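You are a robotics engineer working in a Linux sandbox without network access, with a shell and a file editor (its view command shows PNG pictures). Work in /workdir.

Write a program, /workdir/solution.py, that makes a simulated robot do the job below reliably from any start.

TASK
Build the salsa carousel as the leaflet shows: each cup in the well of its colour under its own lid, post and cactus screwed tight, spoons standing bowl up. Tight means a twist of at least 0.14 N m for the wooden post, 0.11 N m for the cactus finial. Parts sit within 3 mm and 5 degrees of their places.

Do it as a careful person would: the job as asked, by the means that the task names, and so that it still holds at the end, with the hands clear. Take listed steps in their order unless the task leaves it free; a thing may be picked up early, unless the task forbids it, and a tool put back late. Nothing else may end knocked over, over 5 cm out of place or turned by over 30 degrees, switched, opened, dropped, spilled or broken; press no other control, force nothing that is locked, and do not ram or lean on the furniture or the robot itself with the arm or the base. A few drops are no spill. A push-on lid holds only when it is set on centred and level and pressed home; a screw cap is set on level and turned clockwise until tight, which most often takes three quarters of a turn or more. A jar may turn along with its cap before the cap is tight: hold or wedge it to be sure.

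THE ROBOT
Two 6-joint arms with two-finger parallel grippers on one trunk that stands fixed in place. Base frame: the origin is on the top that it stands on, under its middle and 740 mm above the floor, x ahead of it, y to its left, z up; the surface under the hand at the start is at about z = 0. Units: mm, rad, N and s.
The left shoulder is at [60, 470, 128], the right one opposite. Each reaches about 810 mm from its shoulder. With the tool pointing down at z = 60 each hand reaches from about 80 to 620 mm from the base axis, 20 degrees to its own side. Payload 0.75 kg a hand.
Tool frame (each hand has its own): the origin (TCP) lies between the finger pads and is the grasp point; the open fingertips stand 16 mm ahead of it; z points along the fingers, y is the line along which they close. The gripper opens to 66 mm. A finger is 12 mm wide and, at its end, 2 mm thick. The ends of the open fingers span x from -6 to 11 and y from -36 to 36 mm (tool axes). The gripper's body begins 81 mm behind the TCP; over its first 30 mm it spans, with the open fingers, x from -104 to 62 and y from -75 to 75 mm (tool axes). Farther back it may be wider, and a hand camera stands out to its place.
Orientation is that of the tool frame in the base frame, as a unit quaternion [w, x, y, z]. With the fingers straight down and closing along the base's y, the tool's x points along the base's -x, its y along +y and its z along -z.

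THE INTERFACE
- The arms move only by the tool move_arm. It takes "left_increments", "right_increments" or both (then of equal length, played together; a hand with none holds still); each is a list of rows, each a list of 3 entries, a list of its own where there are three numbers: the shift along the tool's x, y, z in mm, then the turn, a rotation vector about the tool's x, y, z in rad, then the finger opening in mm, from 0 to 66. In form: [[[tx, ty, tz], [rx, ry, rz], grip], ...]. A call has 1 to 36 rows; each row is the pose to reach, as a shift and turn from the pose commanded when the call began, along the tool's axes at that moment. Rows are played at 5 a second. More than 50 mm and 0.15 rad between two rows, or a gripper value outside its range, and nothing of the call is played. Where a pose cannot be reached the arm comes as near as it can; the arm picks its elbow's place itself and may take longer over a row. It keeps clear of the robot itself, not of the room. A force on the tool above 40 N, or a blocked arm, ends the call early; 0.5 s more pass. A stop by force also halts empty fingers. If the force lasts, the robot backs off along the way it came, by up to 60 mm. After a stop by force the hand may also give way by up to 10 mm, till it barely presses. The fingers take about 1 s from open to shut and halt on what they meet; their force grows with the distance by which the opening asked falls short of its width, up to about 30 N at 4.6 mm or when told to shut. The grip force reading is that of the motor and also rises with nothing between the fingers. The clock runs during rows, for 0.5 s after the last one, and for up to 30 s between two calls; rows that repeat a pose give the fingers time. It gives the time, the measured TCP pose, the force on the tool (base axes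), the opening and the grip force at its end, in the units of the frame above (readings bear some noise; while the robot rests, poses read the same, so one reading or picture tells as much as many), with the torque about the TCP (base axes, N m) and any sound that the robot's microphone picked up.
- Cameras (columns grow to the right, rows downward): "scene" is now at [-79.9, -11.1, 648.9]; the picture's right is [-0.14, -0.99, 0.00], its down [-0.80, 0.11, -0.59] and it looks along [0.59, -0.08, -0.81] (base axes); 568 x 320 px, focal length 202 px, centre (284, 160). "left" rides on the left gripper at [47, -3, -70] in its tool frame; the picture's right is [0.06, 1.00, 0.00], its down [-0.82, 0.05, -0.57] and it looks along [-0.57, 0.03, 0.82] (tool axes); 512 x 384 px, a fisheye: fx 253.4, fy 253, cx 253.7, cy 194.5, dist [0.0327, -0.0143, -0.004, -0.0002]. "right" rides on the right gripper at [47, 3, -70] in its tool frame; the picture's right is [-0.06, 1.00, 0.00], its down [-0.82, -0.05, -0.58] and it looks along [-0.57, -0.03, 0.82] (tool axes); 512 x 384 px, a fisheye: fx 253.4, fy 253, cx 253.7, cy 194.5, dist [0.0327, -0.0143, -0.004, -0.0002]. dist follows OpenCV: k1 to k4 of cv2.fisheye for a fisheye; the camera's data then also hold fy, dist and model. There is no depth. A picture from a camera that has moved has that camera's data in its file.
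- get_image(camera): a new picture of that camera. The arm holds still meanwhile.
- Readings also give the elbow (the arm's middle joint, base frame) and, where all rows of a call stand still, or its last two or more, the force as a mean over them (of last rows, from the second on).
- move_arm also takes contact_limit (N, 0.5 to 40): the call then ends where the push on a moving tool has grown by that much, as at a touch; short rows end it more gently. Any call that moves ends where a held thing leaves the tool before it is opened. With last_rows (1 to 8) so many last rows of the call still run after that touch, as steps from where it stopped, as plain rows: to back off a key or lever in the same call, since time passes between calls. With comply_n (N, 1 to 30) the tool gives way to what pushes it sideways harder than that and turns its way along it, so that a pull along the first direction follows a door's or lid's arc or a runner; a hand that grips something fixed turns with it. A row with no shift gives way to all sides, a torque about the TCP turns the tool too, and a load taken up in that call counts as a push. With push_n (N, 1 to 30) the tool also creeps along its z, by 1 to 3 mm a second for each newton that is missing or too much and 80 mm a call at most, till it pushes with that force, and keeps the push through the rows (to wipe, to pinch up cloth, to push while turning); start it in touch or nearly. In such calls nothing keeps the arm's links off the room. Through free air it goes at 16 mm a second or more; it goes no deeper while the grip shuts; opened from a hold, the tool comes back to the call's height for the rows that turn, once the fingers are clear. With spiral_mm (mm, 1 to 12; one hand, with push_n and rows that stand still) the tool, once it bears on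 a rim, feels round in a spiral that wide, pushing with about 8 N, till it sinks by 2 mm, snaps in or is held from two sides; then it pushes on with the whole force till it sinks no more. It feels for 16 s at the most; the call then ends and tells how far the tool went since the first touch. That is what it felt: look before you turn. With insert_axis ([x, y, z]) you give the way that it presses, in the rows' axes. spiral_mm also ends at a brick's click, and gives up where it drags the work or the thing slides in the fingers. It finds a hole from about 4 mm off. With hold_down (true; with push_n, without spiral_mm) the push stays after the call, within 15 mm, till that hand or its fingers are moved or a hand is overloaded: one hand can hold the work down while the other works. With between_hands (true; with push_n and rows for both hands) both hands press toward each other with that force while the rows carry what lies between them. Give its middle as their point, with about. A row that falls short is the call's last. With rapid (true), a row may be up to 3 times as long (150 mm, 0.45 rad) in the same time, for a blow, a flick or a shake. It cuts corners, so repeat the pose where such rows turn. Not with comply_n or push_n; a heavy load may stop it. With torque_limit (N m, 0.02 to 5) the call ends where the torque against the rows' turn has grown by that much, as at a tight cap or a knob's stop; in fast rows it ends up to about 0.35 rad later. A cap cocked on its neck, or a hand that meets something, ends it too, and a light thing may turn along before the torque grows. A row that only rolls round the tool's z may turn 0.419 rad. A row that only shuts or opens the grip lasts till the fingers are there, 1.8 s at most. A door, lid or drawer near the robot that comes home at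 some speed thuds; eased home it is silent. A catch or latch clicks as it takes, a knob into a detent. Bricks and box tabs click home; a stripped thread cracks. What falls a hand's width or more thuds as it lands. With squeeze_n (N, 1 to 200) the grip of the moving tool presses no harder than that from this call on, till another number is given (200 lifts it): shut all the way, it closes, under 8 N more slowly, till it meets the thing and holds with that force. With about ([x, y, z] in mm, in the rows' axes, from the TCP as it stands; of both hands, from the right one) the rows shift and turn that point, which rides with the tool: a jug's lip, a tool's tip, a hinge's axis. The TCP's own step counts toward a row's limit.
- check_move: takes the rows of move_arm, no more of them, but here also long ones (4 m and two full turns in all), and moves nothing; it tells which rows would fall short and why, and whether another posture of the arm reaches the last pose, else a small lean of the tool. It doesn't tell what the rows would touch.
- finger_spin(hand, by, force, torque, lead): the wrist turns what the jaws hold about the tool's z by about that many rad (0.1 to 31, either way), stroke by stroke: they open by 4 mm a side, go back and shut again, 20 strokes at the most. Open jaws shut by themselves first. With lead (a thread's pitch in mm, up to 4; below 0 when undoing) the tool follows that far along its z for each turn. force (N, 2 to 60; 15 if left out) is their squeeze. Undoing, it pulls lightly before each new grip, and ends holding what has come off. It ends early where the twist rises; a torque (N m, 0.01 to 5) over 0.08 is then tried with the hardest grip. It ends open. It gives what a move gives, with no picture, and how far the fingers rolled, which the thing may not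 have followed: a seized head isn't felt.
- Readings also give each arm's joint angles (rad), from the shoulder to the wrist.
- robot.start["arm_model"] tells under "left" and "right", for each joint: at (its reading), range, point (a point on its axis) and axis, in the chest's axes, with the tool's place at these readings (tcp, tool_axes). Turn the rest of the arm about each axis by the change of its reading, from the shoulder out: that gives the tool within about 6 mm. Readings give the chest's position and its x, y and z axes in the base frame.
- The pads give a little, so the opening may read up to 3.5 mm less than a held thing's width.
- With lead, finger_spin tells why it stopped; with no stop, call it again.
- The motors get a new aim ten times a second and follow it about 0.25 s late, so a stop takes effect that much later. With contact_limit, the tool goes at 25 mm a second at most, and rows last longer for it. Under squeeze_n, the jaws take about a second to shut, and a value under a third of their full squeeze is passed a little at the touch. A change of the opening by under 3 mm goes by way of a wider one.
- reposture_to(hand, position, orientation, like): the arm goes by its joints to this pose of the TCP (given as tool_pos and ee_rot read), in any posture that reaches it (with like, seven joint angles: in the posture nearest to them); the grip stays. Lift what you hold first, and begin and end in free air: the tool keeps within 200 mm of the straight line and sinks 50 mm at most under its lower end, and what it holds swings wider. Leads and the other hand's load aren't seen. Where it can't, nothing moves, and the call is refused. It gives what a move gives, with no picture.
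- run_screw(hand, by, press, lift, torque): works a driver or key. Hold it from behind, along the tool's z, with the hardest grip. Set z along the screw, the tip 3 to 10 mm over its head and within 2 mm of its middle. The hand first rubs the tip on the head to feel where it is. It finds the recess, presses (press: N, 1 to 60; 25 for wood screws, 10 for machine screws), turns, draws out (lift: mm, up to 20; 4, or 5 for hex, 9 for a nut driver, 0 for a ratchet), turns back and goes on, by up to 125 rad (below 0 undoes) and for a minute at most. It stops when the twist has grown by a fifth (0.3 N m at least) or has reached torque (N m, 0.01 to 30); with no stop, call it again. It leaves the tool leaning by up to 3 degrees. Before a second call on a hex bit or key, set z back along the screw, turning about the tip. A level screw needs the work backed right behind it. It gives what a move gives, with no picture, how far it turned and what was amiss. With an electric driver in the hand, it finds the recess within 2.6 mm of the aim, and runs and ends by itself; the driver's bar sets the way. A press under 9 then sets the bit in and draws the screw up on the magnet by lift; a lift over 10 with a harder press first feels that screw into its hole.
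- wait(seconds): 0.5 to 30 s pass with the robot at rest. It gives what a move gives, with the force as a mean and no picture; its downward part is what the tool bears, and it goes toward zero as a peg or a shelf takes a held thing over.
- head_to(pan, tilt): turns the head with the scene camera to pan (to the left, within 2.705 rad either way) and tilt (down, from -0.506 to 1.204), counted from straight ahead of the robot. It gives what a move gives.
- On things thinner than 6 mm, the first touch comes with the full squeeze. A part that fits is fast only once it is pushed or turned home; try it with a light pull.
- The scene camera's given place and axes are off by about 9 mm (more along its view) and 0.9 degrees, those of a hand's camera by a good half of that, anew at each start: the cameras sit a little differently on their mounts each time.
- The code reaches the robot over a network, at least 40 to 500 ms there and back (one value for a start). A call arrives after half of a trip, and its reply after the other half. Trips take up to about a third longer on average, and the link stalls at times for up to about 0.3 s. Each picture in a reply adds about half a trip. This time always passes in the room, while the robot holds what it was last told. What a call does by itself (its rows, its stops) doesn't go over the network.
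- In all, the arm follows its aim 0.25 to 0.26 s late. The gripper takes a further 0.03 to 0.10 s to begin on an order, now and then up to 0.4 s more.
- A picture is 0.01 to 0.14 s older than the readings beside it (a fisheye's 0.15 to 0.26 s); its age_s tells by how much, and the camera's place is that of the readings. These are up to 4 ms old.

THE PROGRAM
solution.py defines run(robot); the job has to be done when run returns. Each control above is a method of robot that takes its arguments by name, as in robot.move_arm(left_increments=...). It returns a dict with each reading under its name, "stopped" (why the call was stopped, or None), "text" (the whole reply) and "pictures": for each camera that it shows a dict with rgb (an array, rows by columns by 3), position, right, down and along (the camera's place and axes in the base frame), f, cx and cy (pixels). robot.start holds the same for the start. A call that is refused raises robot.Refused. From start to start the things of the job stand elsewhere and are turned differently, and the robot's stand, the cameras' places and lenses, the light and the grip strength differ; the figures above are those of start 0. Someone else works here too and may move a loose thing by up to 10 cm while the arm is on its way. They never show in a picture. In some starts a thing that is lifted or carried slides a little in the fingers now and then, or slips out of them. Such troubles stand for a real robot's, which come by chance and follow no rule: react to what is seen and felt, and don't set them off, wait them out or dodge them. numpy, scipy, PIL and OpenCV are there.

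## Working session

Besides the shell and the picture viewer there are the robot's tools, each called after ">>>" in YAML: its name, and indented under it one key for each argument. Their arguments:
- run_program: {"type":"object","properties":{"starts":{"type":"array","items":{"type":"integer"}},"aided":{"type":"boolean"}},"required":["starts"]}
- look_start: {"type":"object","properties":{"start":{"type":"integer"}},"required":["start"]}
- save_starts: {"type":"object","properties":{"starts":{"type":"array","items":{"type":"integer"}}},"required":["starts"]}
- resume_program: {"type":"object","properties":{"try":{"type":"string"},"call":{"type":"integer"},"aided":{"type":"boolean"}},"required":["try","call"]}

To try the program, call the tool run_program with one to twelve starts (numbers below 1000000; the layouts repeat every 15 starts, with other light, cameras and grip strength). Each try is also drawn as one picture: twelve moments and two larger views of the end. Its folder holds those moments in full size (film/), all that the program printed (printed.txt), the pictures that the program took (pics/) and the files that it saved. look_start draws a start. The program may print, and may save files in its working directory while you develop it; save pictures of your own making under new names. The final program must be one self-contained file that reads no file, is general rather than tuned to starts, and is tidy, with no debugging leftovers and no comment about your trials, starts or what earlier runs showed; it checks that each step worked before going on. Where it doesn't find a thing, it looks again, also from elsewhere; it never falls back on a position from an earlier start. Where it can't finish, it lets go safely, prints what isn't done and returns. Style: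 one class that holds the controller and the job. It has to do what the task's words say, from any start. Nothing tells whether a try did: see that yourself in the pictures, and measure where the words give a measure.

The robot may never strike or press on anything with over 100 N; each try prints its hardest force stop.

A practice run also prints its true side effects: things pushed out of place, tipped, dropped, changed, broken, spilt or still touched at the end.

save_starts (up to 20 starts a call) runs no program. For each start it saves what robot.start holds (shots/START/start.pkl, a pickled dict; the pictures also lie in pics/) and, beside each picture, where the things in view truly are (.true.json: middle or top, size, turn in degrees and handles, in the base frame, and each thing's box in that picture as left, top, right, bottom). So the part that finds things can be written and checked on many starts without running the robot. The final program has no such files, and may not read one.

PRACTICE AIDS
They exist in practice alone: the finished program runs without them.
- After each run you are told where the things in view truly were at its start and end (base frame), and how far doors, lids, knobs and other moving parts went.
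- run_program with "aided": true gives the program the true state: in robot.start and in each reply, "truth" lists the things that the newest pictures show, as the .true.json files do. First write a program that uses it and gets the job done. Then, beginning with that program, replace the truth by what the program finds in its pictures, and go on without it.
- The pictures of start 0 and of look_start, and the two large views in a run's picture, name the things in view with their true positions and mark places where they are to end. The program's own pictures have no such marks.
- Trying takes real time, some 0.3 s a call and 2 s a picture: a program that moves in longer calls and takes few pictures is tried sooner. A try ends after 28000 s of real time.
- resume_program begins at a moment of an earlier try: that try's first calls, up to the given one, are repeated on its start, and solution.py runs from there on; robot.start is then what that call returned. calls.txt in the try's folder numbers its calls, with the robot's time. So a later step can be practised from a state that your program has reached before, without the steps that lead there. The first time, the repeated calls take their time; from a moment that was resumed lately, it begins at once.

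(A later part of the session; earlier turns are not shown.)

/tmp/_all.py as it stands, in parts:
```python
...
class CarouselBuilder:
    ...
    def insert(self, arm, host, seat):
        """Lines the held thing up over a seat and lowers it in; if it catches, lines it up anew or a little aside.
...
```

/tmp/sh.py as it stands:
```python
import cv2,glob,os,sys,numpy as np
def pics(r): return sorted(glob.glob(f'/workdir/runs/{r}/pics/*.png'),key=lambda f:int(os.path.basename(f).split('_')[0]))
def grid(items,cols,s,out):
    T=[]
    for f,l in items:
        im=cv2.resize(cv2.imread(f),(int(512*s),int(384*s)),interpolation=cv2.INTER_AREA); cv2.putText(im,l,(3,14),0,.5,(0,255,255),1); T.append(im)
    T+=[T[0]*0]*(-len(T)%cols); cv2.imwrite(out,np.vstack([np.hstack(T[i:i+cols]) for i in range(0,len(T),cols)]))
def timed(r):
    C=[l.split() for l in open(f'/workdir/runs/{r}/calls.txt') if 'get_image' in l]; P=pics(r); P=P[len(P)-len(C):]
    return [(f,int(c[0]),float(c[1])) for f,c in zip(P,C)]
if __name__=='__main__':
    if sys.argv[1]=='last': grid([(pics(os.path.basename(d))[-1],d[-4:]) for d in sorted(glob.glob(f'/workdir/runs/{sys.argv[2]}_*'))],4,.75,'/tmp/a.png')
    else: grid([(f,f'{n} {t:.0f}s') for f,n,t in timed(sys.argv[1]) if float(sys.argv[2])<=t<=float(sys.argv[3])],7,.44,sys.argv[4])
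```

View /workdir/runs/027_start2014/film.png

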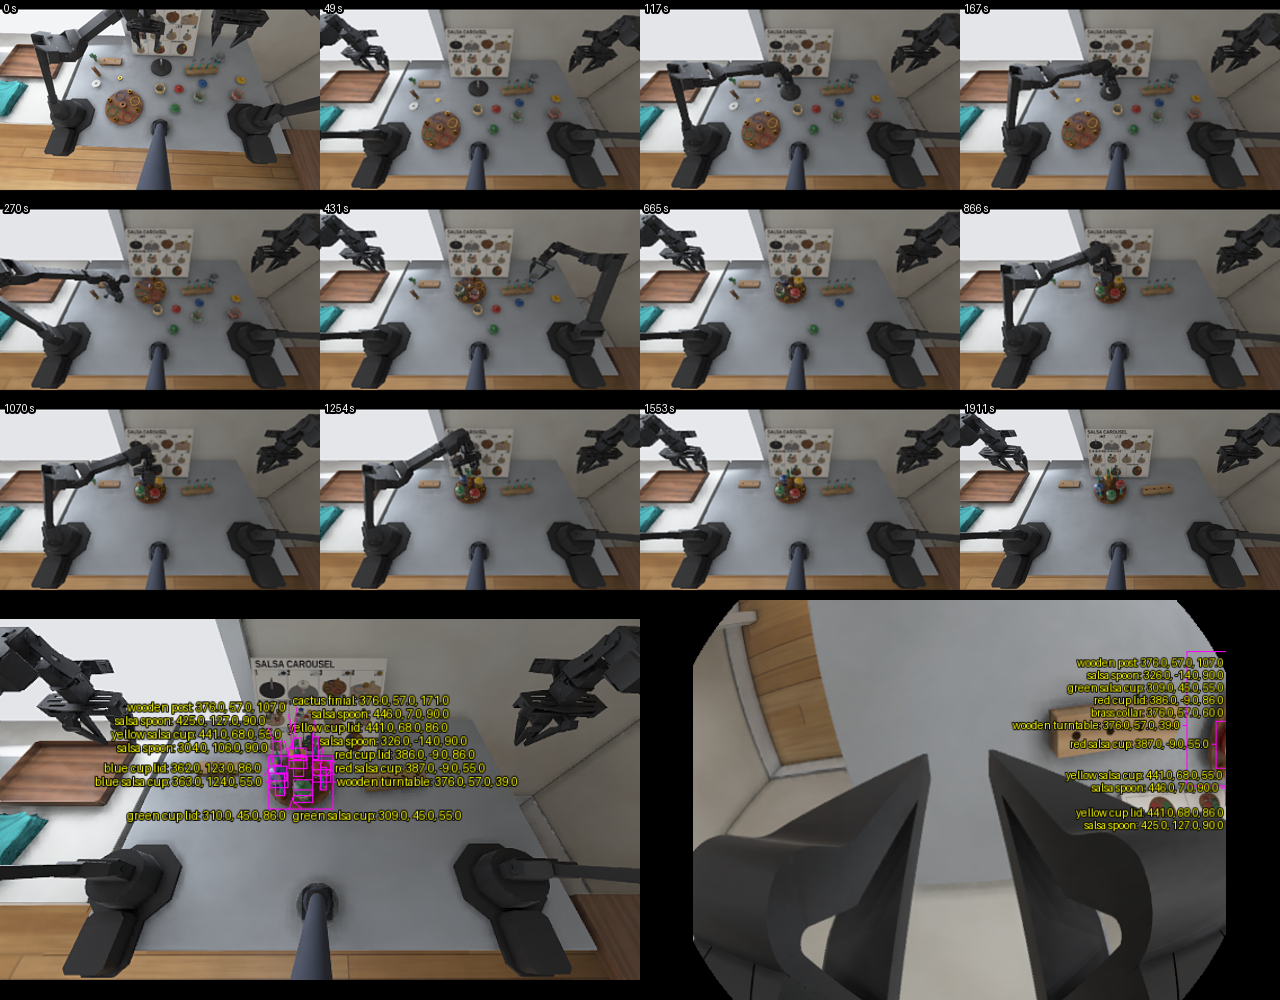

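```bash
cd /workdir/dev; cat p7_job.py
```

```text
    # ----- Knowing where things are

    def middle(self, thing):
        return apply(self.place(thing), thing.body.middle)

    def doubt(self, thing):
        thing.marker.confirmed, thing.astray = False, True

    def lose(self, thing):
        if not thing.marker.confirmed:
            thing.refuted.append(self.place(thing))
        self.doubt(thing)
        thing.found, thing.seat, thing.tight = False, None, False

    def spot(self, arm, thing):
        """Looks for a thing at its known place. Tells whether it shows, or None if it is hidden.

        What fails to show twice in a row is lost, and is looked for wherever else the hand's camera sees.
        If what carries it does not show either, it is that which has been moved.
        """
        if self.look(arm, thing.marker) or thing.marker.seen is None:
            return thing.marker.seen
        root = self.lineage(thing)[-1]
        lost = root if thing in (root, root.marker) or self.observe(arm.view, root.marker, [5]) is False else thing
        if self.captive(lost):
            return None
        if lost.marker.confirmed or not lost.astray:
            self.doubt(lost)
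            return False
        self.lose(lost)
        if self.search(arm.view, lost) and not self.observe(arm.view, lost.marker):
            self.lose(lost)
        return lost.found

    def visit(self, thing):
        """Has a close look at a thing, and more if it is hidden or turns out to be elsewhere."""
        sightings = []
        for attempt in range(4):
            point = self.middle(thing)
            arm = self.hover(point, 150, attempt > 0 or thing in self.spoons)
            if arm is None:
                break
            sightings.append(self.spot(arm, thing))
            if sightings[-1] and np.linalg.norm(self.middle(thing) - point) < 20 + 30 * (not thing.astray):
                return True
            if not all(link.found for link in self.lineage(thing)):
                return False
        if thing.seat is None or False in sightings:
            self.lose(thing)
        return False

    def search_views(self, last):
        """Pictures of the table: by hand where a thing was last, by the head, and by hand all over."""
        grid = sorted((np.array([x, y, 0]) for x in (120, 300, 480) for y in range(-500, 501, 200)),
                      key=lambda point: np.linalg.norm(point - last))
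        for number, point in enumerate([last * [1, 1, 0], *grid]):
            arm = self.hover(point, 210)
            if arm:
                yield self.photograph(arm)
            for pan, tilt in HEAD_ANGLES if number == 0 else ():
                self.park()
                self.read(self.robot.head_to(pan=pan, tilt=tilt))
                yield self.photograph()

    def study(self, thing, point):
        """Looks at a point from several sides for a stray thing that may lean on others in any way."""
        views, point = [], np.array([*point[:2], 50])
        for _ in range(3 if thing.astray and thing.pitches else 0):
            arm = self.hover(point, 150, True, [view.pose[:3, 3] for view in views])
            if arm:
                self.look(arm)
                views.append(arm.view)
        where = explain(views, self.scene([thing]), thing.body, point, self.dice) if views else None
        if where is None:
            return False
        self.put(thing, None, where, [4, 4, 4, 0.1, 0.1, 0.1])
        thing.confirmed = True
        return self.visit(thing)

    def find(self, thing):
        last = self.middle(thing)
        for number, view in enumerate(self.search_views(last)):
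            glimpses = [self.middle(thing)] if self.search(view, thing, 0.35) else []
            if glimpses and self.visit(thing):
                return
            if any(self.study(thing, point) for point in glimpses + [last] * (number == 0)):
                return
        thing.refuted.clear()
        raise RuntimeError(f"the {thing.name} cannot be found")

    def tour(self):
        """Has a close look at every thing that is not known for sure, which also teaches how the arms err."""
        for thing in self.things.values():
            unsure = thing.found and not thing.marker.confirmed and thing.name != "leaflet"
            if unsure and (thing.astray or not thing.parent):
                self.visit(thing)
        for thing in self.things.values():
            if not thing.found:
                self.find(thing)

    def inspect(self):
        """Makes sure that the loose things on the turntable still sit in their places."""
        loose = [thing for thing in self.things.values() if thing.seat is not None and thing.host not in ON_AXIS]
        left = [thing for thing in loose if not any(other.parent is thing for other in loose)]
        while left:
            thing = left.pop()
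            if self.visit(thing) and not self.sits(thing, thing.seat):
                thing.seat = None
            left = [other for other in left if not (other.seen and self.sits(other, other.seat))]
        self.unchecked = False

    # ----- Choosing grasps

    def best_grasp(self, thing, families, sequel, lift=30):
        """The arm and grasp that take a thing most easily, counting the cost of the sequel. None if none does.

        Round a thing that leans, grasps are turned a little toward the plumb one, in which the pads close level.
        """
        where, best, options = self.place(thing), SimpleNamespace(cost=np.inf), []
        solids = self.surroundings(self.lineage(thing) + self.touching(thing, where))
        plumb, play = np.degrees(heading(where[2])), 8 * (np.hypot(*where[2, :2]) > 0.2)
        for family in families:
            for tilt, azimuth in product(family.tilts, family.azimuths):
                grasp = grasp_pose(family, azimuth + np.clip(wrap(plumb - azimuth, 180), -play, play), tilt)
                slant = lean_of(where @ grasp @ pose(rotation=DOWN))
                cost = max(slant, min(abs(tilt), 90)) / 15 + 10 * abs((where @ grasp)[2, 1])
                options += [(cost + self.dice.uniform(0, 1.5 * self.setbacks), arm, family, grasp)
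                            for arm in self.arms if slant < 100]
        for cost, arm, family, grasp in sorted(options, key=lambda option: option[0]):
            if cost + 0.5 >= best.cost:
                break
            cost += self.posture_cost(arm, approach(where @ grasp, family.way, lift), family.opening, *solids)
            if cost < best.cost:
                cost += sequel(arm, family, grasp)
            if cost < best.cost:
                best = SimpleNamespace(cost=cost, arm=arm, family=family, grasp=grasp, thing=thing)
        return best if best.cost < np.inf else None

    def seating(self, thing, host, seat, slack=0):
        """A function that tells, for a grasp, the cost and the best spin of the thing in this seat."""
        goals = {degrees: self.place(host) @ spin(degrees, apply(seat, thing.body.middle * UP)) @ seat
                 for degrees in (thing.spins if host else ROUND)}
        solids = self.surroundings(self.lineage(host) + self.touching(thing, goals[0]), [thing])
        entry, known = thing.entry if host else 0, {}

        def judge(arm, family, grasp):
            costs = []
            for degrees, goal in goals.items():
                tool = goal @ grasp
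                key = arm.name, family.width, *(tool.round(2) + 0).flat
                if key not in known:
                    known[key] = self.posture_cost(arm, approach(tool, family.way, entry + 22), family.width + 10,
                                                   *solids, slack)
                costs.append((known[key], degrees))
            return min(costs)

        return judge

    def plan_transfer(self, thing, host, seat, families=()):
        judge = self.seating(thing, host, seat)
        return self.best_grasp(thing, families or thing.grips, lambda *grasp: judge(*grasp)[0])

    def plan_sweep(self, thing, families, motions):
        """Plans a grasp with which the thing, and all on it, can be taken through these motions."""
        solids = self.surroundings([], self.riders(thing) + self.lineage(thing))

        def sequel(arm, family, grasp):
            tools = [motion @ self.place(thing) @ grasp for motion in (np.eye(4), *motions)]
            return self.posture_cost(arm, tools[:-1] + approach(tools[-1], family.way), family.opening, *solids)

        return self.best_grasp(thing, families, sequel, 0)

    # ----- Taking hold and letting go

    def reach_for(self, plan):
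        """Brings the open fingers round a thing, looking on the way."""
        arm, thing, way = plan.arm, plan.thing, plan.family.way
        self.park(but=arm)
        planned = self.place(thing) @ plan.grasp
        self.travel(arm, self.joints_for(arm, planned @ pose(way[0])), plan.family.opening)
        sightings = []
        for number in range(5):
            trusting = self.setbacks > 1 and sightings[:2] == [True, True]
            sightings.append((self.look(arm, thing.marker) or None) if trusting else self.spot(arm, thing))
            target = self.place(thing) @ plan.grasp
            hidden = sightings == [None, None] and not self.captive(thing)
            if False in sightings or hidden or strides(planned, target, np.repeat([15, 0.3], 3)) > 1:
                raise RuntimeError(f"the {thing.name} does not show where it was")
            arm.family = plan.family
            if number == 0:
                self.slide(arm, target @ pose(way[1]))
            elif strides(arm.relative, target, np.repeat([1.2 + 0.3 * number, 0.035], 3)) < 1:
                return
            else:
                self.home_in(arm, target, 1.1, 1.1)
        if strides(arm.relative, target, np.repeat([3, 0.06], 3)) > 1:
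            raise RuntimeError(f"the fingers do not get round the {thing.name}")

    def close_on(self, plan):
        self.play(plan.arm, [], 0, rests=2)
        if not -7 < plan.arm.width - plan.family.width < 2.5:
            self.loosen(self.lineage(plan.thing)[-1] if self.captive(plan.thing) else plan.thing, 5 * ON_TABLE)
            plan.thing.turned &= plan.arm.width > 5
            raise RuntimeError(f"the fingers did not close on the {plan.thing.name}")

    def pick(self, plan):
        arm, thing = plan.arm, plan.thing
        self.reach_for(plan)
        self.close_on(plan)
        thing.origin, thing.goal, thing.seat = (thing.parent, thing.relative), None, None
        thing.astray, thing.turned, thing.refuted = False, False, []
        self.attach(thing, arm)
        arm.held, arm.grasp = thing, plan.grasp
        self.loosen(thing, [1, 1, 0.5, 0.02, 0.03, 0.02], arm.relative @ pose(PAD))
        self.slide(arm, pose(30 * UP) @ arm.relative, step=6)
        self.loosen(arm, [0.3, 0.3, 1, 0.003, 0.003, 0.001])
        if self.check_hold(arm) is False and self.setbacks < 2:
            raise RuntimeError(f"the {thing.name} is not in the hand as it should be")

    def check_hold(self, arm, *others):
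        """Measures how the thing lies in the hand. It may have slid or swung between the pads."""
        self.loosen(arm.held, [0.8, 0.2, 0.8, 0.008, 0.03, 0.008], arm.relative @ pose(PAD))
        self.look(arm, arm.held, *others)
        if not self.holds(arm):
            raise RuntimeError(f"the {arm.held.name} has slipped out of the fingers")
        return arm.held.seen

    def holds(self, arm):
        return arm.width > arm.family.width - 8

    def withdraw(self, arm):
        """Opens the fingers and takes them out the way they came, as far as the arm reaches."""
        family, arm.family = arm.family, None
        self.play(arm, [], max(family.width + 10, min(arm.opening, family.opening)), rests=3)
        way = [arm.relative @ pose(step) for step in family.way[::-1]]
        self.slide(arm, *takewhile(lambda tool: solve_joints(arm.chain, tool, arm.error) is not None, way))

    def let_go(self, arm, host):
        thing = arm.held
        self.relax(arm)
        self.attach(thing, host)
        self.loosen(thing, [1, 1, 2.5, 0.02, 0.02, 0.02])
        arm.held = None
        self.withdraw(arm)

    # ----- Setting things in their places

    def over(self, arm, host, seat, height):
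        """The tool pose that holds its thing this high above a seat."""
        return pose(height * UP) @ self.place(host) @ seat @ inverse(arm.held.relative)

    def offset(self, thing, host, seat):
        """Where a thing is against a seat, and the angle by which it leans."""
        where, goal = self.place(thing), self.place(host) @ seat
        return (where - goal)[:3, 3], np.arccos(min(where[:3, 2] @ goal[:3, 2], 1))

    def lower(self, arm, host, seat):
        """Lowers the held thing toward a seat till it bears on something. Gives the height left."""
        height = self.offset(arm.held, host, seat)[0][2]
        while True:
            height = max(height - 10, -2)
            self.slide(arm, self.over(arm, host, seat, height), step=3, free=False)
            left = self.offset(arm.held, host, seat)[0][2]
            if left - height > 4.5 or height == -2:
                return left

    def caught(self, arm):
        """Tries by a light pull whether the held thing has taken hold on its thread."""
        before = arm.relative
        self.slide(arm, pose(12 * UP) @ before, step=4, free=False)
        arm.held.turned = arm.relative[2, 3] < before[2, 3] + 6
        return arm.held.turned

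    def insert(self, arm, host, seat):
        """Lines the held thing up over a seat and lowers it in; if it catches, lines it up anew or a little aside.

        On a stud, in and not in differ by little, so the heights at which it came to rest are also compared.
        """
        thing, entry = arm.held, arm.held.entry if host else 0
        cost, degrees = self.seating(thing, host, seat, 2)(arm, arm.family, inverse(thing.relative))
        if cost == np.inf:
            raise RuntimeError(f"the {thing.name} has swung too far in the hand")
        seat = spin(degrees, apply(seat, thing.body.middle * UP)) @ seat
        thing.goal, marker = (host, seat), [] if host is None else [self.lineage(host)[-1].marker]
        self.travel(arm, self.joints_for(arm, self.over(arm, host, seat, entry + 22)))
        heights = []
        for aside in (0, -1.4, 1.4, -0.7, 0.7, -2.2) if thing.twist else (0, 0, 1.8, 0, -1.8, 0):
            self.check_hold(arm, *marker)
            if marker and marker[0].seen is False and not host.seen and thing.name != "turntable":
                self.doubt(self.lineage(host)[-1])
                raise RuntimeError(f"the {marker[0].name} is not where it was")
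            aim = pose(aside * np.cross(arm.relative[:3, 1], UP) @ self.place(host)[:3, :3]) @ seat
            self.slide(arm, self.over(arm, host, aim, entry + 12), step=4)
            self.check_hold(arm)
            self.home_in(arm, self.over(arm, host, aim, entry + 3), 0.8, 2)
            heights.append(self.lower(arm, host, aim))
            centred = thing.twist and host and np.hypot(*self.offset(thing, host, seat)[0][:2]) < 4
< truncated lines 299-410 >
..., points + way * ahead).min() for way in range(0, 71, 10)]
            if min(gaps) < min(gaps[0], 0) - 3 or gaps[-1] < gaps[0] + 10:
                continue
            start = pose(middle * [1, 1, 0] + (((points - middle) @ ahead).min() - 12) * ahead + low * UP)
            for arm, tilt, azimuth in product(self.arms, (0, 25, -25), ROUND[::3]):
                tool = start @ grasp_pose(grip(0, 0, ()), azimuth, tilt)
                way = [pose(shift) @ tool for shift in (70 * UP, 0 * UP, 40 * ahead, 80 * ahead, 70 * (ahead + UP))]
                cost = abs(tilt) / 15 - gaps[-1] / 5 + self.dice.uniform(0, self.setbacks)
                for tools, solids in ((way[:2], around), (way[1:], without)):
                    cost += self.posture_cost(arm, tools, 0, *solids) if cost < best[0] else 0
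                if cost < best[0]:
                    best = cost, arm, way, ahead
        _, arm, way, ahead = best
        if arm:
            self.park(but=arm)
            self.travel(arm, self.joints_for(arm, way[0]), 0)
            self.look(arm)
            self.put(thing, None, pose(70 * ahead) @ self.place(thing), [15, 15, 2, 0.2, 0.2, 0.2])
            self.doubt(thing)
            self.slide(arm, *way[1:], step=5)
        return arm is not None

    def aboard(self, thing):
        """Whether a thing that is not in its place touches the carousel."""
        return thing.seat is None and any(other.seat is not None for other in self.touching(thing, self.place(thing)))

    def rescue(self, thing, due):
        """Takes a step toward getting a fallen thing off the carousel, unless it can go straight to its place."""
        seat = self.seat_for(thing)
        if self.sits(thing, seat) or (due and self.plan_transfer(thing, self.things[thing.host], seat)):
            return False
        if not (self.set_aside(thing) or self.shove(thing) or self.make_room(thing, True)):
            return False
        self.doubt(thing)
        self.unchecked = True
        return True

    # ----- Moving the carousel

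    def clear_site(self, where):
        """Sets aside whatever lies where the turntable will stand over the foot."""
        for thing in self.things.values():
            if thing.grips and thing.parent is None and thing.name != "turntable":
                gap = np.linalg.norm((apply(self.place(thing), thing.body.points) - where[:3, 3])[:, :2], axis=1).min()
                if gap < 109 and not self.set_aside(thing):
                    raise RuntimeError(f"the {thing.name} cannot be taken out of the way")

    def choose_site(self):
        """Slides the foot if it stands too far off for an upright hand, or leaves no room for the turntable."""
        foot = self.things["foot"]
        fixed = make_solids([*self.scene([thing for thing in self.things.values() if thing.grips or thing is foot]),
                             *self.stands()])
        rim = apply(self.place(foot), self.things["turntable"].body.points)

        def flaw(shift):
            centre = self.place(foot)[:3, 3] + shift
            reach = min(np.linalg.norm((centre - arm.chain.points[0])[:2]) for arm in self.arms)
            return max(reach - SCREW_REACH, 1 - distances(fixed, rim + shift).min())

        if flaw(0) < 0:
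            return
        shift = min(np.array(list(product(range(-120, 121, 8), range(-120, 121, 8), [0])), float),
                    key=lambda each: max(flaw(each), -10) + np.linalg.norm(each) / 20)
        self.clear_site(pose(shift) @ self.place(foot))
        plan = self.plan_sweep(foot, DRAG_GRIPS, [pose(shift)])
        if plan is None:
            raise RuntimeError("no grasp slides the foot nearer")
        self.reach_for(plan)
        self.close_on(plan)
        self.attach(foot, plan.arm)
        try:
            self.slide(plan.arm, pose(shift) @ plan.arm.relative, step=3, free=False)
            self.relax(plan.arm)
        finally:
            self.put(foot, None, pose(self.place(foot)[:3, 3] * [1, 1, 0]), [3, 3, 0.1, 0.001, 0.001, 0.01])
        self.withdraw(plan.arm)
        self.spot(plan.arm, foot)

    def bearing(self, thing, seat):
        """By how many degrees the turntable must turn for a seat to face the arm nearest to a thing."""
        if thing.host in ON_AXIS:
            return 0.0
        centre = self.place(self.things["turntable"])[:3, 3]
        shoulder = min((arm.chain.points[0] for arm in self.arms),
                       key=lambda point: np.linalg.norm(point - self.middle(thing)))
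        outward = (self.place(self.things[thing.host]) @ seat)[:3, 3] - centre
        return np.degrees(wrap(heading(shoulder - centre) - heading(outward)))

    def crank(self, degrees):
        """Turns the turntable by up to this much, with a socket between the loosely shut fingers."""
        table = self.things["turntable"]
        centre = self.place(table)[:3, 3]
        for stroke in np.sign(degrees) * np.unique(np.minimum(abs(degrees), (25, 45, 70, 100)))[::-1]:
            plan = self.plan_sweep(table, CRANK_GRIPS, [spin(part * stroke, centre) for part in (0.25, 0.5, 0.75, 1)])
            if plan and (plan.cost < 9 or abs(stroke) <= 25):
                break
        else:
            raise RuntimeError("no grasp turns the turntable")
        self.reach_for(plan)
        self.play(plan.arm, [], plan.family.width + 2.5, rests=2)
        centre, before = self.place(table)[:3, 3], plan.arm.relative
        try:
            self.orbit(plan.arm, centre, stroke, 4, rests=3)
        finally:
            turned = heading(apply(plan.arm.relative, PAD) - centre) - heading(apply(before, PAD) - centre)
            table.relative = table.relative @ spin(np.degrees(turned))
            self.loosen(table, [0.3, 0.3, 0, 0.002, 0.002, 0.03])
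        self.withdraw(plan.arm)
        self.spot(plan.arm, table)

    # ----- The job

    def seat_for(self, thing):
        taken = [other.seat for other in self.things.values() if other.host == thing.host and other is not thing]
        return min((seat for seat in thing.seats if not any(seat is other for other in taken)),
                   key=lambda seat: (not self.sits(thing, seat), abs(self.bearing(thing, seat))))

    def fit(self, thing):
        """Takes a thing to its place, first turning the turntable, changing the grasp or making room if need be."""
        host, seat = self.things[thing.host], self.seat_for(thing)
        for attempt in range(9):
            if self.sits(thing, seat) and self.visit(thing) and self.sits(thing, seat):
                return self.settle(thing, seat)
            self.tour()
            lean = lean_of(self.place(thing))
            plan = self.plan_transfer(thing, host, seat) if lean < 120 else None
            cost = plan.cost if plan else np.inf
            awkward = cost > 5.5 + abs(thing.grips[0].tilts[0]) / 15
            if awkward and lean < 120 and not self.aboard(thing) and abs(self.bearing(thing, seat)) > 20:
                self.crank(self.bearing(thing, seat))
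            elif awkward and self.make_room(thing):
                continue
            elif (plan is None or (cost > 11 and lean > 60 and attempt < 4)) and self.set_aside(thing, (host, seat)):
                continue
            elif plan is None:
                if not self.shove(thing):
                    break
            else:
                self.pick(plan)
                self.insert(plan.arm, host, seat)
                self.let_go(plan.arm, host)
                return self.confirm(plan.arm, thing, seat)
        self.doubt(thing)
        raise RuntimeError(f"no grasp takes the {thing.name} to its place")

    def roll(self, arm, degrees, step, **options):
        """Rolls the wrist alone, clockwise as seen from above."""
        change = np.radians(degrees) * np.eye(6)[5] * np.sign(arm.chain.axes[5, 2])
        return self.play(arm, [arm.expected + part * change for part in eased(abs(degrees) / step + 0.01)], **options)

    def stroke(self, arm, degrees, twist, peaks):
        """Turns what is gripped clockwise by up to this much. Tells whether it resisted with more than the twist.

        The readings are noisy, so the twist must be passed clearly, or for long, or at the peaks of three strokes.
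        """
        torque = f"{arm.name}_wrist_torque"
        for _ in range(2):
            reply = self.roll(arm, degrees / 2, 6, free=False, torque_limit=twist)
            if reply["stopped"] or reply[torque][2] > twist + 0.03:
                readings = [0.0, 0.0]
                while len(readings) < 18 and (len(readings) < 7 or np.mean(readings[-3:]) > twist):
                    readings.append(self.roll(arm, 1, 1, free=False)[torque][2])
                    if np.mean(readings[-3:]) > twist + 1.5 * WRIST_FRICTION:
                        return True
                peaks.append(np.convolve(readings, np.ones(3) / 3).max())
                return max(np.mean(readings[-8:]), sum(peaks[-3:]) / 3) > twist + WRIST_FRICTION
        return False

    def square_up(self, plan, start):
        """Rolls the open fingers back for a stroke and centres them on the thing. Gives the degrees of roll left."""
        arm, thing = plan.arm, plan.thing
        back = np.degrees((arm.joints[5] - start) * np.sign(arm.chain.axes[5, 2]))
        askew = np.degrees(heading((inverse(self.place(thing)) @ arm.relative)[:3, 0]))
        ahead = (askew + back + 8) % 180 - 8 if len(thing.yaws) > 1 else 0
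        self.roll(arm, ahead - back, 20)
        local = (inverse(self.place(thing)) @ arm.relative)[:3, :3]
        self.home_in(arm, self.place(thing) @ pose(plan.grasp[:3, 3], align(local[:, 2], -UP) @ local), 1.5, 2.2)
        self.play(arm, [], slack=True)
        return 180 - ahead

    def tighten(self, thing):
        """Screws a thing down, half a turn a stroke, till it resists with more than its twist."""
        centre, host = self.place(thing)[:3, 3], self.things[thing.host]
        plan = self.plan_sweep(thing, thing.screw_grips, [spin(-degrees, centre) for degrees in range(30, 181, 30)])
        if plan is None:
            raise RuntimeError(f"no grasp turns the {thing.name}")
        self.reach_for(plan)
        arm, start, peaks = plan.arm, plan.arm.joints[5], []
        for _ in range(18):
            if not self.sits(thing, thing.seat):
                thing.seat = None
                raise RuntimeError(f"the {thing.name} sits askew on its thread")
            self.settle(thing, thing.seat)
            degrees = self.square_up(plan, start)
            self.close_on(plan)
            before, centre, thing.turned = arm.joints[5], arm.relative[:3, 3], True
            resists = self.stroke(arm, degrees, thing.twist, peaks)
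            jammed = resists and self.offset(thing, host, thing.seat)[0][2] > 4.3
            if jammed:
                self.roll(arm, -np.degrees(abs(arm.joints[5] - start)), 6)
            self.relax(arm)
            thing.relative = thing.relative @ spin(np.degrees((before - arm.joints[5]) * np.sign(arm.chain.axes[5, 2])))
            self.loosen(thing, [0.1, 0.1, 0.7, 0.003, 0.003, 0.06 + 0.1 * resists])
            dragged = max(np.linalg.norm((arm.relative[:3, 3] - centre)[:2]), 1.5)
            self.loosen(self.things["foot"], dragged * np.array([1, 1, 0, 0, 0, 0.01]))
            self.play(arm, [], plan.family.opening, rests=4)
            self.look(arm, thing, self.things["turntable"])
            if resists and not jammed:
                thing.tight = True
                self.settle(thing, thing.seat)
                return self.withdraw(arm)
        raise RuntimeError(f"the {thing.name} does not get tight")

    def note_fall(self, arm):
        """A thing that fell right over its old or its new place is looked for there first."""
        thing, arm.held, self.unchecked = arm.held, None, True
        self.attach(thing, None)
        self.lose(thing)
        for host, seat in filter(None, (thing.origin, thing.goal)):
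            if np.hypot(*self.offset(thing, host, seat)[0][:2]) < 10:
                self.put(thing, host, seat, [4, 4, 2, 0.08, 0.08, 0.2])

    def recover(self):
        """Puts back whatever is held and takes the hands out of the way."""
        for arm in self.arms:
            if arm.held:
                self.play(arm, [], rests=6)
                if self.holds(arm):
                    self.put_back(arm)
                else:
                    self.note_fall(arm)
            if arm.family:
                self.withdraw(arm)

    def persist(self, step):
        """Carries out a step, setting things right and trying again after each setback. Tells whether it worked."""
        start = self.clock
        for self.setbacks in takewhile(lambda _: self.clock < start + PATIENCE, range(9)):
            try:
                self.recover()
                step()
                return True
            except (RuntimeError, ValueError, cv2.error, self.robot.Refused) as trouble:
                print(f"Setback: {trouble}.")
        return False

    def undone(self):
        return [thing for stage in STAGES for thing in self.things.values()
                if thing.name.endswith(stage) and (thing.seat is None or (thing.twist and not thing.tight))]

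    def advance(self):
        """Does one of the things that are left to do, in the leaflet's order."""
        self.tour()
        if self.unchecked:
            self.inspect()
            self.tour()
        if not self.undone():
            return
        stage = self.undone()[0].name.split()[-1]
        choices = sorted((each for each in self.undone() if each.name.endswith(stage)),
                         key=lambda each: (not each.astray, abs(self.bearing(each, self.seat_for(each)))))
        if any(self.aboard(each) and self.rescue(each, each in choices) for each in self.undone()):
            return
        thing = choices[self.setbacks // 3 % len(choices)]
        if stage in ("ring", "turntable"):
            self.choose_site()
        if stage == "turntable":
            self.clear_site(self.place(self.things["foot"]))
        if thing.seat is None:
            self.fit(thing)
        if thing.twist:
            self.tighten(thing)
        self.unchecked = not self.undone()

    def prepare(self):
        for arm in self.arms:
            self.calibrate_camera(arm)
            self.travel(arm, self.parking(arm), MAX_OPENING)
        self.survey()

    def build(self):
        going = self.persist(self.prepare)
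        for _ in range(2 * len(self.things)):
            going = going and (self.undone() or self.unchecked) and self.persist(self.advance)
        if not self.persist(self.park):
            for arm in self.arms:
                self.play(arm, [], MAX_OPENING, rests=6)
        left = ", ".join(thing.name for thing in self.undone())
        print(f"Not done: {left}." if left else "The carousel is built.")


def run(robot):
    CarouselBuilder(robot).build()
```

View /tmp/a.png

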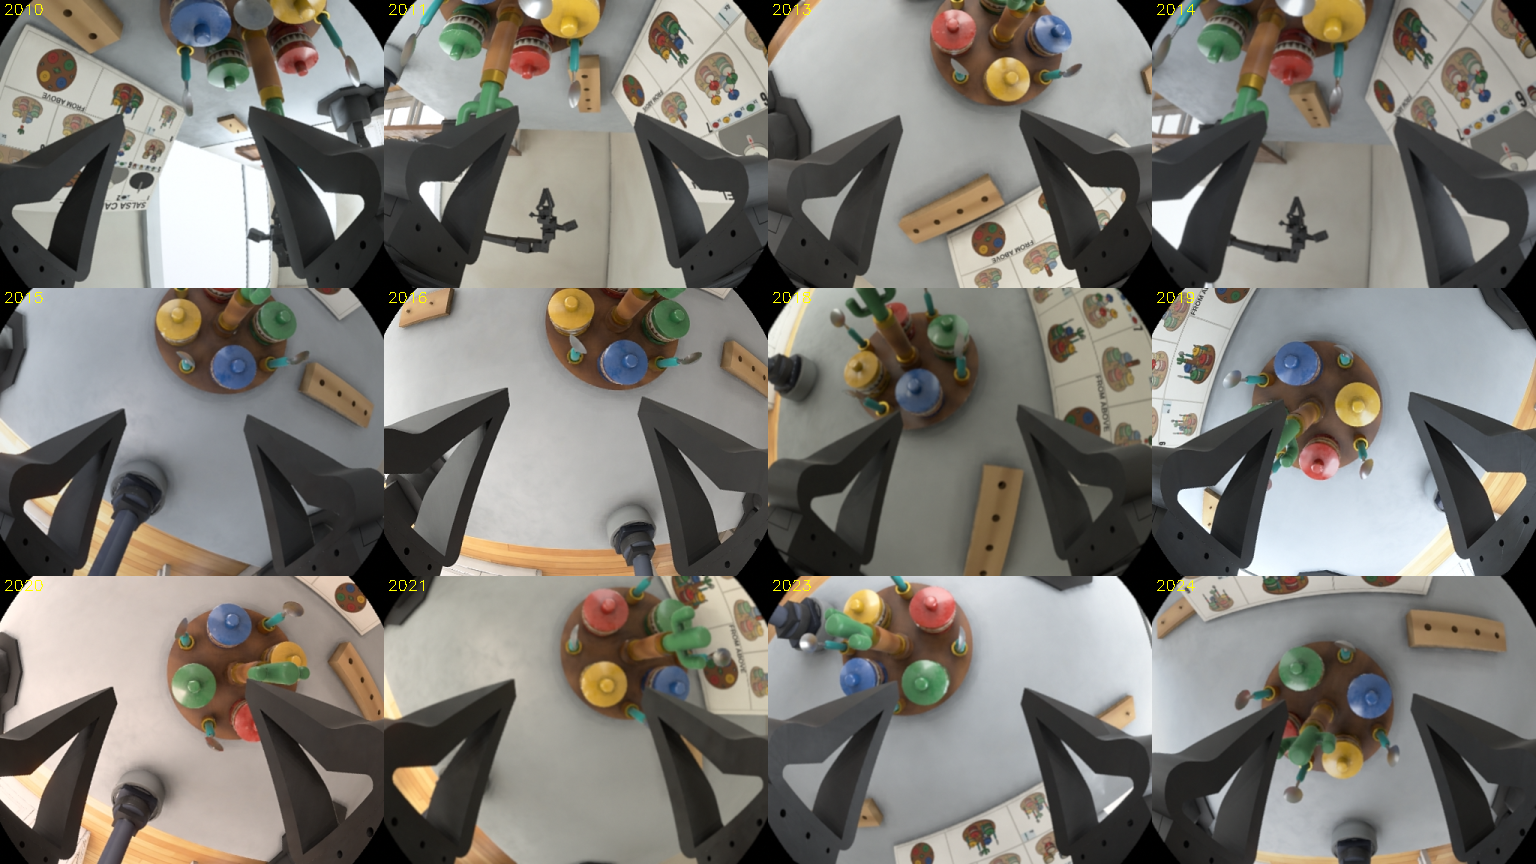

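```bash
cd /workdir; cat > /tmp/m.py <<'E'
import numpy as np
# turntable x,y,deg | cups r,y,b,g | lids r,y,b,g | spoons | post | cactus | collar
D={
2010:[(267,40,174),[(226,92),(214,-1),(308,-12),(319,81)],[(226,91),(214,-2),(307,-12),(319,80)],[(182,50),(277,126),(257,-45),(353,30)],(268,41),(268,41),(267,40)],
2011:[(331,72,-33),[(344,7),(397,86),(317,139),(265,58)],[(344,8),(396,86),(318,139),(266,58)],[(259,119),(378,144),(284,0),(403,25)],(331,73),(331,73),(331,72)],
2013:[(181,30,-74),[(148,-29),(240,-3),(214,88),(123,62)],[(149,-29),(240,-4),(215,87),(122,63)],[(158,113),(263,53),(98,7),(204,-53)],(180,30),(180,30),(180,30)],
2014:[(376,57,-35),[(387,-9),(441,68),(363,124),(309,45)],[(386,-9),(441,68),(362,123),(310,45)],[(304,106),(425,127),(326,-14),(446,7)],(376,57),(376,57),(376,57)],
2015:[(308,29,82),[(361,70),(267,82),(253,-11),(348,-25)],[(362,70),(266,82),(253,-11),(347,-25)],[(393,17),(319,114),(296,-57),(222,41)],(307,28),(307,28),(307,29)],
2016:[(381,80,47),[(447,84),(377,147),(313,76),(384,13)],[(447,85),(376,147),(313,75),(384,14)],[(444,21),(321,17),(439,143),(317,138)],(381,79),(381,79),(380,80)],
2018:[(281,-23,156),[(257,40),(218,-46),(304,-87),(344,-1)],[(256,41),(219,-46),(303,-87),(344,-1)],[(202,12),(316,55),(245,-102),(359,-59)],(281,-23),(281,-23),(281,-23)],
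2019:[(296,-16,173),[(255,37),(244,-56),(339,-69),(350,26)],[(255,37),(245,-56),(340,-69),(350,26)],[(382,-28),(307,70),(285,-101),(211,-5)],(296,-17),(296,-17),(296,-16)],
2020:[(283,-45,-92),[(234,-91),(329,-93),(331,1),(237,3)],[(234,-90),(329,-92),(329,1),(237,4)],[(368,-48),(285,41),(280,-131),(196,-42)],(283,-46),(283,-46),(283,-45)],
2021:[(380,68,151),[(360,132),(315,48),(400,5),(444,88)],[(360,132),(316,48),(400,5),(445,89)],[(456,26),(339,-8),(421,144),(304,109)],(380,68),(380,68),(380,68)],
2023:[(146,133,148),[(131,198),(79,118),(160,67),(211,147)],[(131,199),(78,118),(160,68),(211,146)],[(73,179),(100,60),(191,206),(219,87)],(146,133),(146,133),(146,133)],
2024:[(295,36,156),[(271,99),(232,12),(319,-27),(358,60)],[(272,99),(233,13),(318,-26),(358,59)],[(216,70),(330,115),(261,-43),(374,1)],(294,36),(294,36),(295,36)]}
u=lambda d:np.array([np.cos(np.radians(d)),np.sin(np.radians(d))])
n=lambda a,b:np.linalg.norm(np.subtract(a,b))
for s,(t,c,l,sp,p,k,co) in D.items():
    o=np.array(t[:2])
    print(s,'cup %.1f lid %.1f spoon %.1f post %.1f cactus %.1f collar %.1f'%(max(n(c[i],o+67*u(t[2]-45+90*i)) for i in range(4)),max(n(a,b) for a,b in zip(c,l)),
      max(min(n(q,o+86*u(t[2]+90*i)) for q in sp) for i in range(4)),n(p,o),n(k,p),n(co,o)))
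E
python3 /tmp/m.py; grep -n "WELL\|SOCKET\|COLOURS" dev/p4_parts.py | head -20; head -5 runs/027_start2010/calls.txt | cut -c1-300; grep -n "left the tool" runs/027_*/calls.txt | cut -c1-200
```

```text
2010 cup 1.5 lid 1.0 spoon 1.1 post 1.4 cactus 0.0 collar 0.0
2011 cup 1.5 lid 1.0 spoon 0.2 post 1.0 cactus 0.0 collar 0.0
2013 cup 0.8 lid 1.4 spoon 1.0 post 1.0 cactus 0.0 collar 1.0
2014 cup 1.7 lid 1.4 spoon 1.6 post 0.0 cactus 0.0 collar 0.0
2015 cup 1.5 lid 1.0 spoon 1.0 post 1.4 cactus 0.0 collar 1.0
2016 cup 2.0 lid 1.0 spoon 1.4 post 1.0 cactus 0.0 collar 1.0
2018 cup 2.1 lid 1.4 spoon 1.2 post 0.0 cactus 0.0 collar 0.0
2019 cup 1.8 lid 1.0 spoon 1.6 post 1.0 cactus 0.0 collar 0.0
2020 cup 1.0 lid 2.0 spoon 1.1 post 1.0 cactus 0.0 collar 0.0
2021 cup 2.1 lid 1.4 spoon 1.0 post 0.0 cactus 0.0 collar 0.0
2023 cup 1.7 lid 1.0 spoon 0.6 post 0.0 cactus 0.0 collar 0.0
2024 cup 0.5 lid 1.4 spoon 1.1 post 1.0 cactus 0.0 collar 0.0
48:               for socket in SOCKETS]
70:    for colour, well in zip(WELL_COLOURS, WELLS):
89:                       "turntable", SOCKETS, 24, (0, 180), leans=(90,))
1 1.5 s move_arm
2 1.7 s get_image
3 4.8 s move_arm
4 5.0 s get_image
5 10.5 s move_arm
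```

```bash
cd /workdir; for d in runs/027_*; do cmp $d/solution.py solution.py && echo same; done | sort | uniq -c; for d in runs/027_*; do echo $d $(grep -c -i "torque" $d/calls.txt); done; grep -i "stopped" runs/027_start2019/calls.txt | cut -c1-220 | head
```

```text
     12 same
runs/027_start2010 0
runs/027_start2011 0
runs/027_start2013 0
runs/027_start2014 0
runs/027_start2015 0
runs/027_start2016 0
runs/027_start2018 0
runs/027_start2019 0
runs/027_start2020 0
runs/027_start2021 0
runs/027_start2023 0
runs/027_start2024 0
```

```bash
cd /workdir; python3 - <<'E'
import sys; sys.path.insert(0,'/tmp')
from sh import *
for s in (2010,2013,2016,2019,2023,2024):
    T=timed(f'027_start{s}'); print(s,len(T))
E
python3 /tmp/sh.py 027_start2016 60 480 /tmp/b.png; python3 -c "
import cv2;print(cv2.imread('/tmp/b.png').shape)"
```

```text
2010 181
2013 178
2016 192
2019 192
2023 204
2024 193
(1680, 1575, 3)
```

View /tmp/b.png

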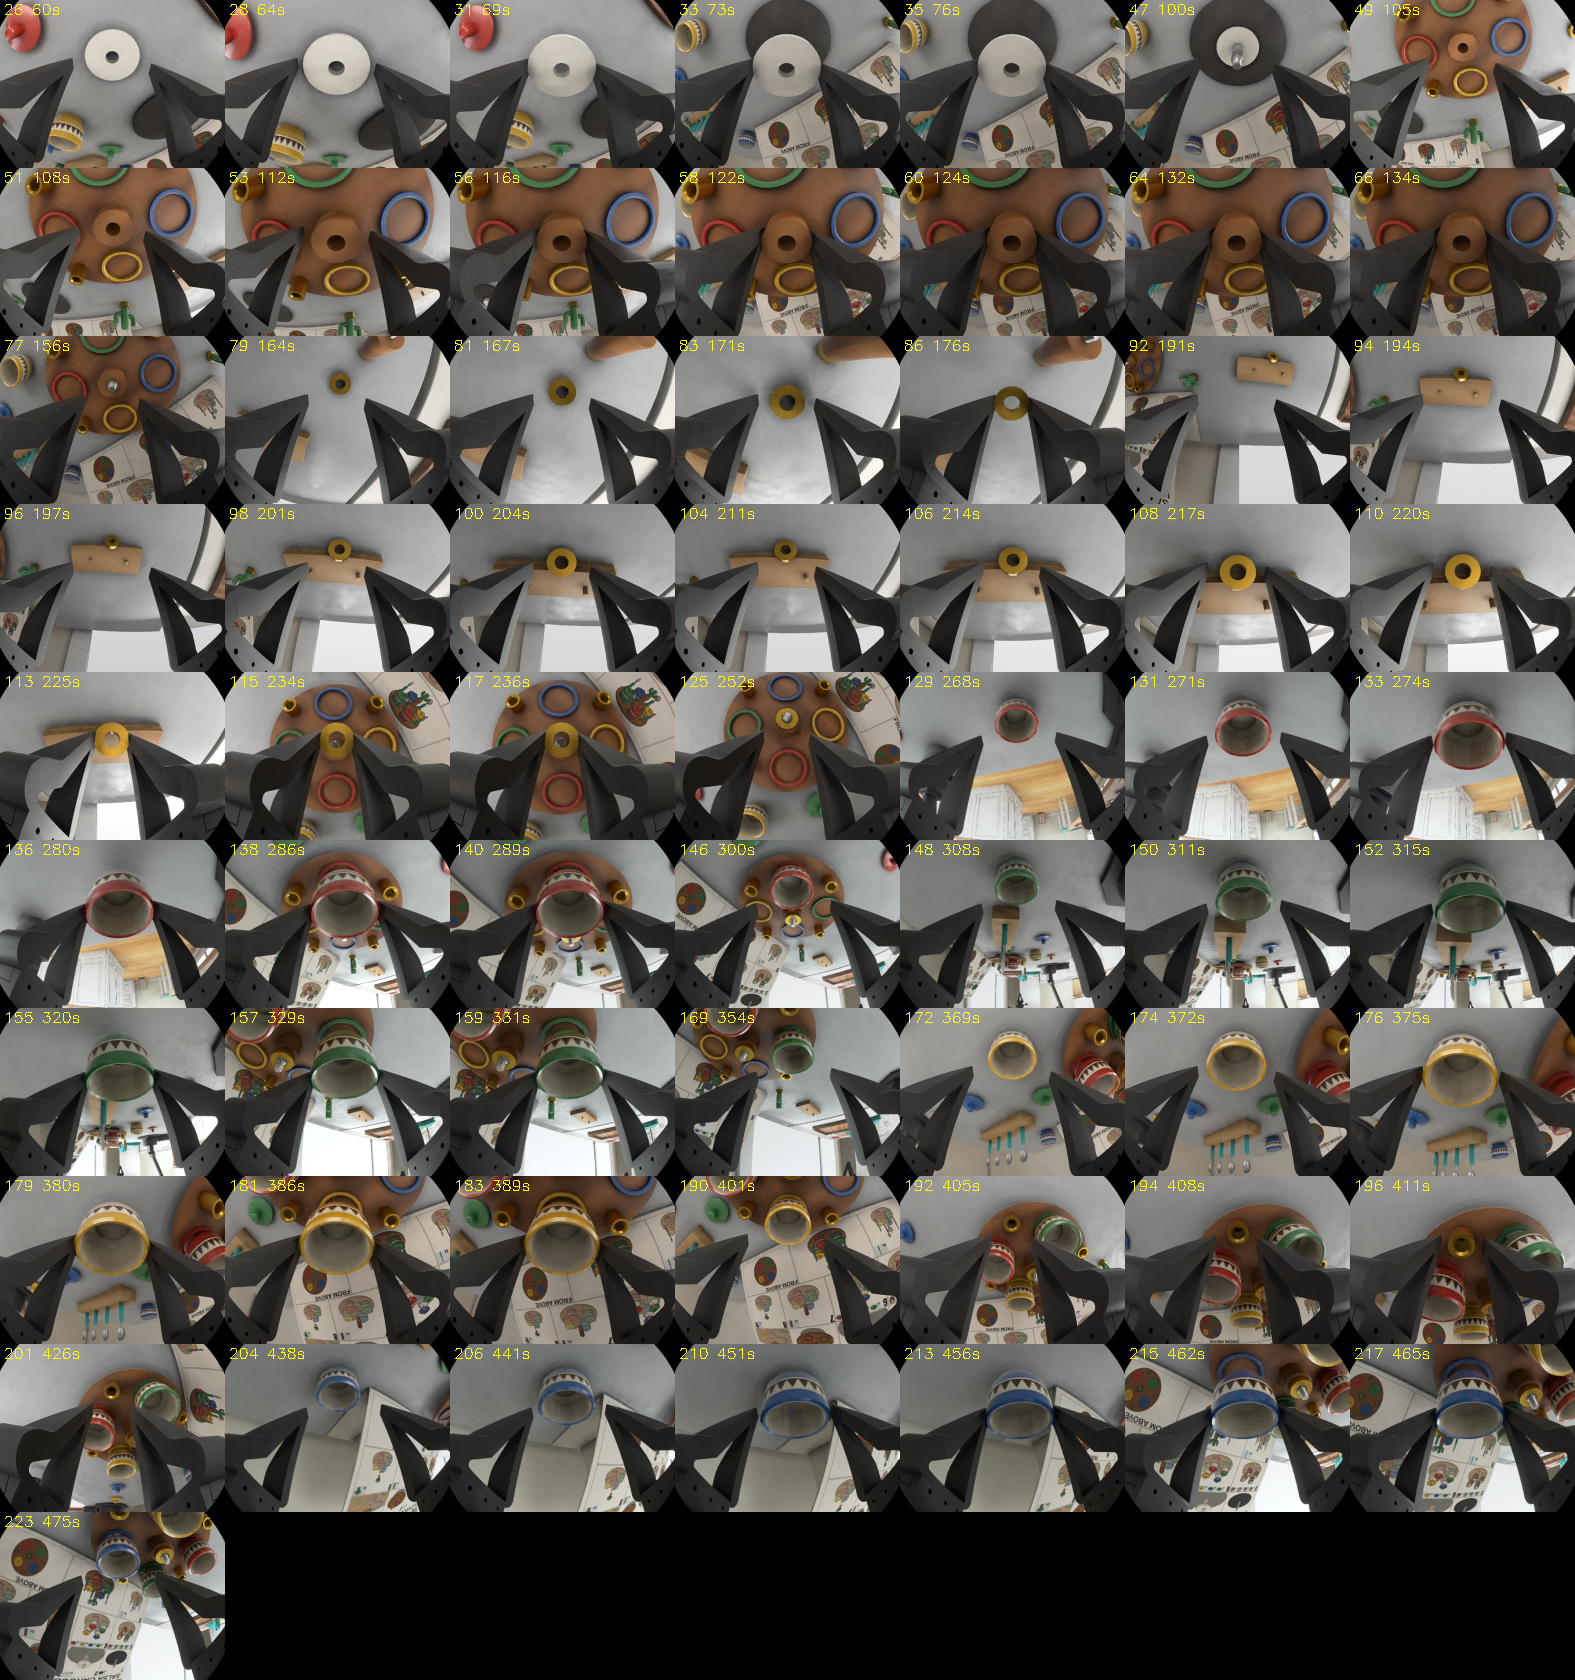

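```bash
cd /workdir; cmp solution.py runs/027_start2010/solution.py && echo "solution.py is the tested one"; python3 - <<'E'
import sys; sys.path.insert(0,'/tmp')
from sh import *
for s in (2010,2013,2023,2024):
    T=[x for x in timed(f'027_start{s}') if x[2]>55]
    keep=[T[i] for i in range(1,len(T)) if T[i][1]-T[i-1][1]>=3 and not 9<T[i][1]-T[i-1][1]<0]
    grid([(f,f'{n} {t:.0f}s') for f,n,t in keep],10,.3,f'/tmp/k{s}.png'); print(s,len(keep))
E
```

```text
solution.py is the tested one
2010 90
2013 85
2023 106
2024 94
```

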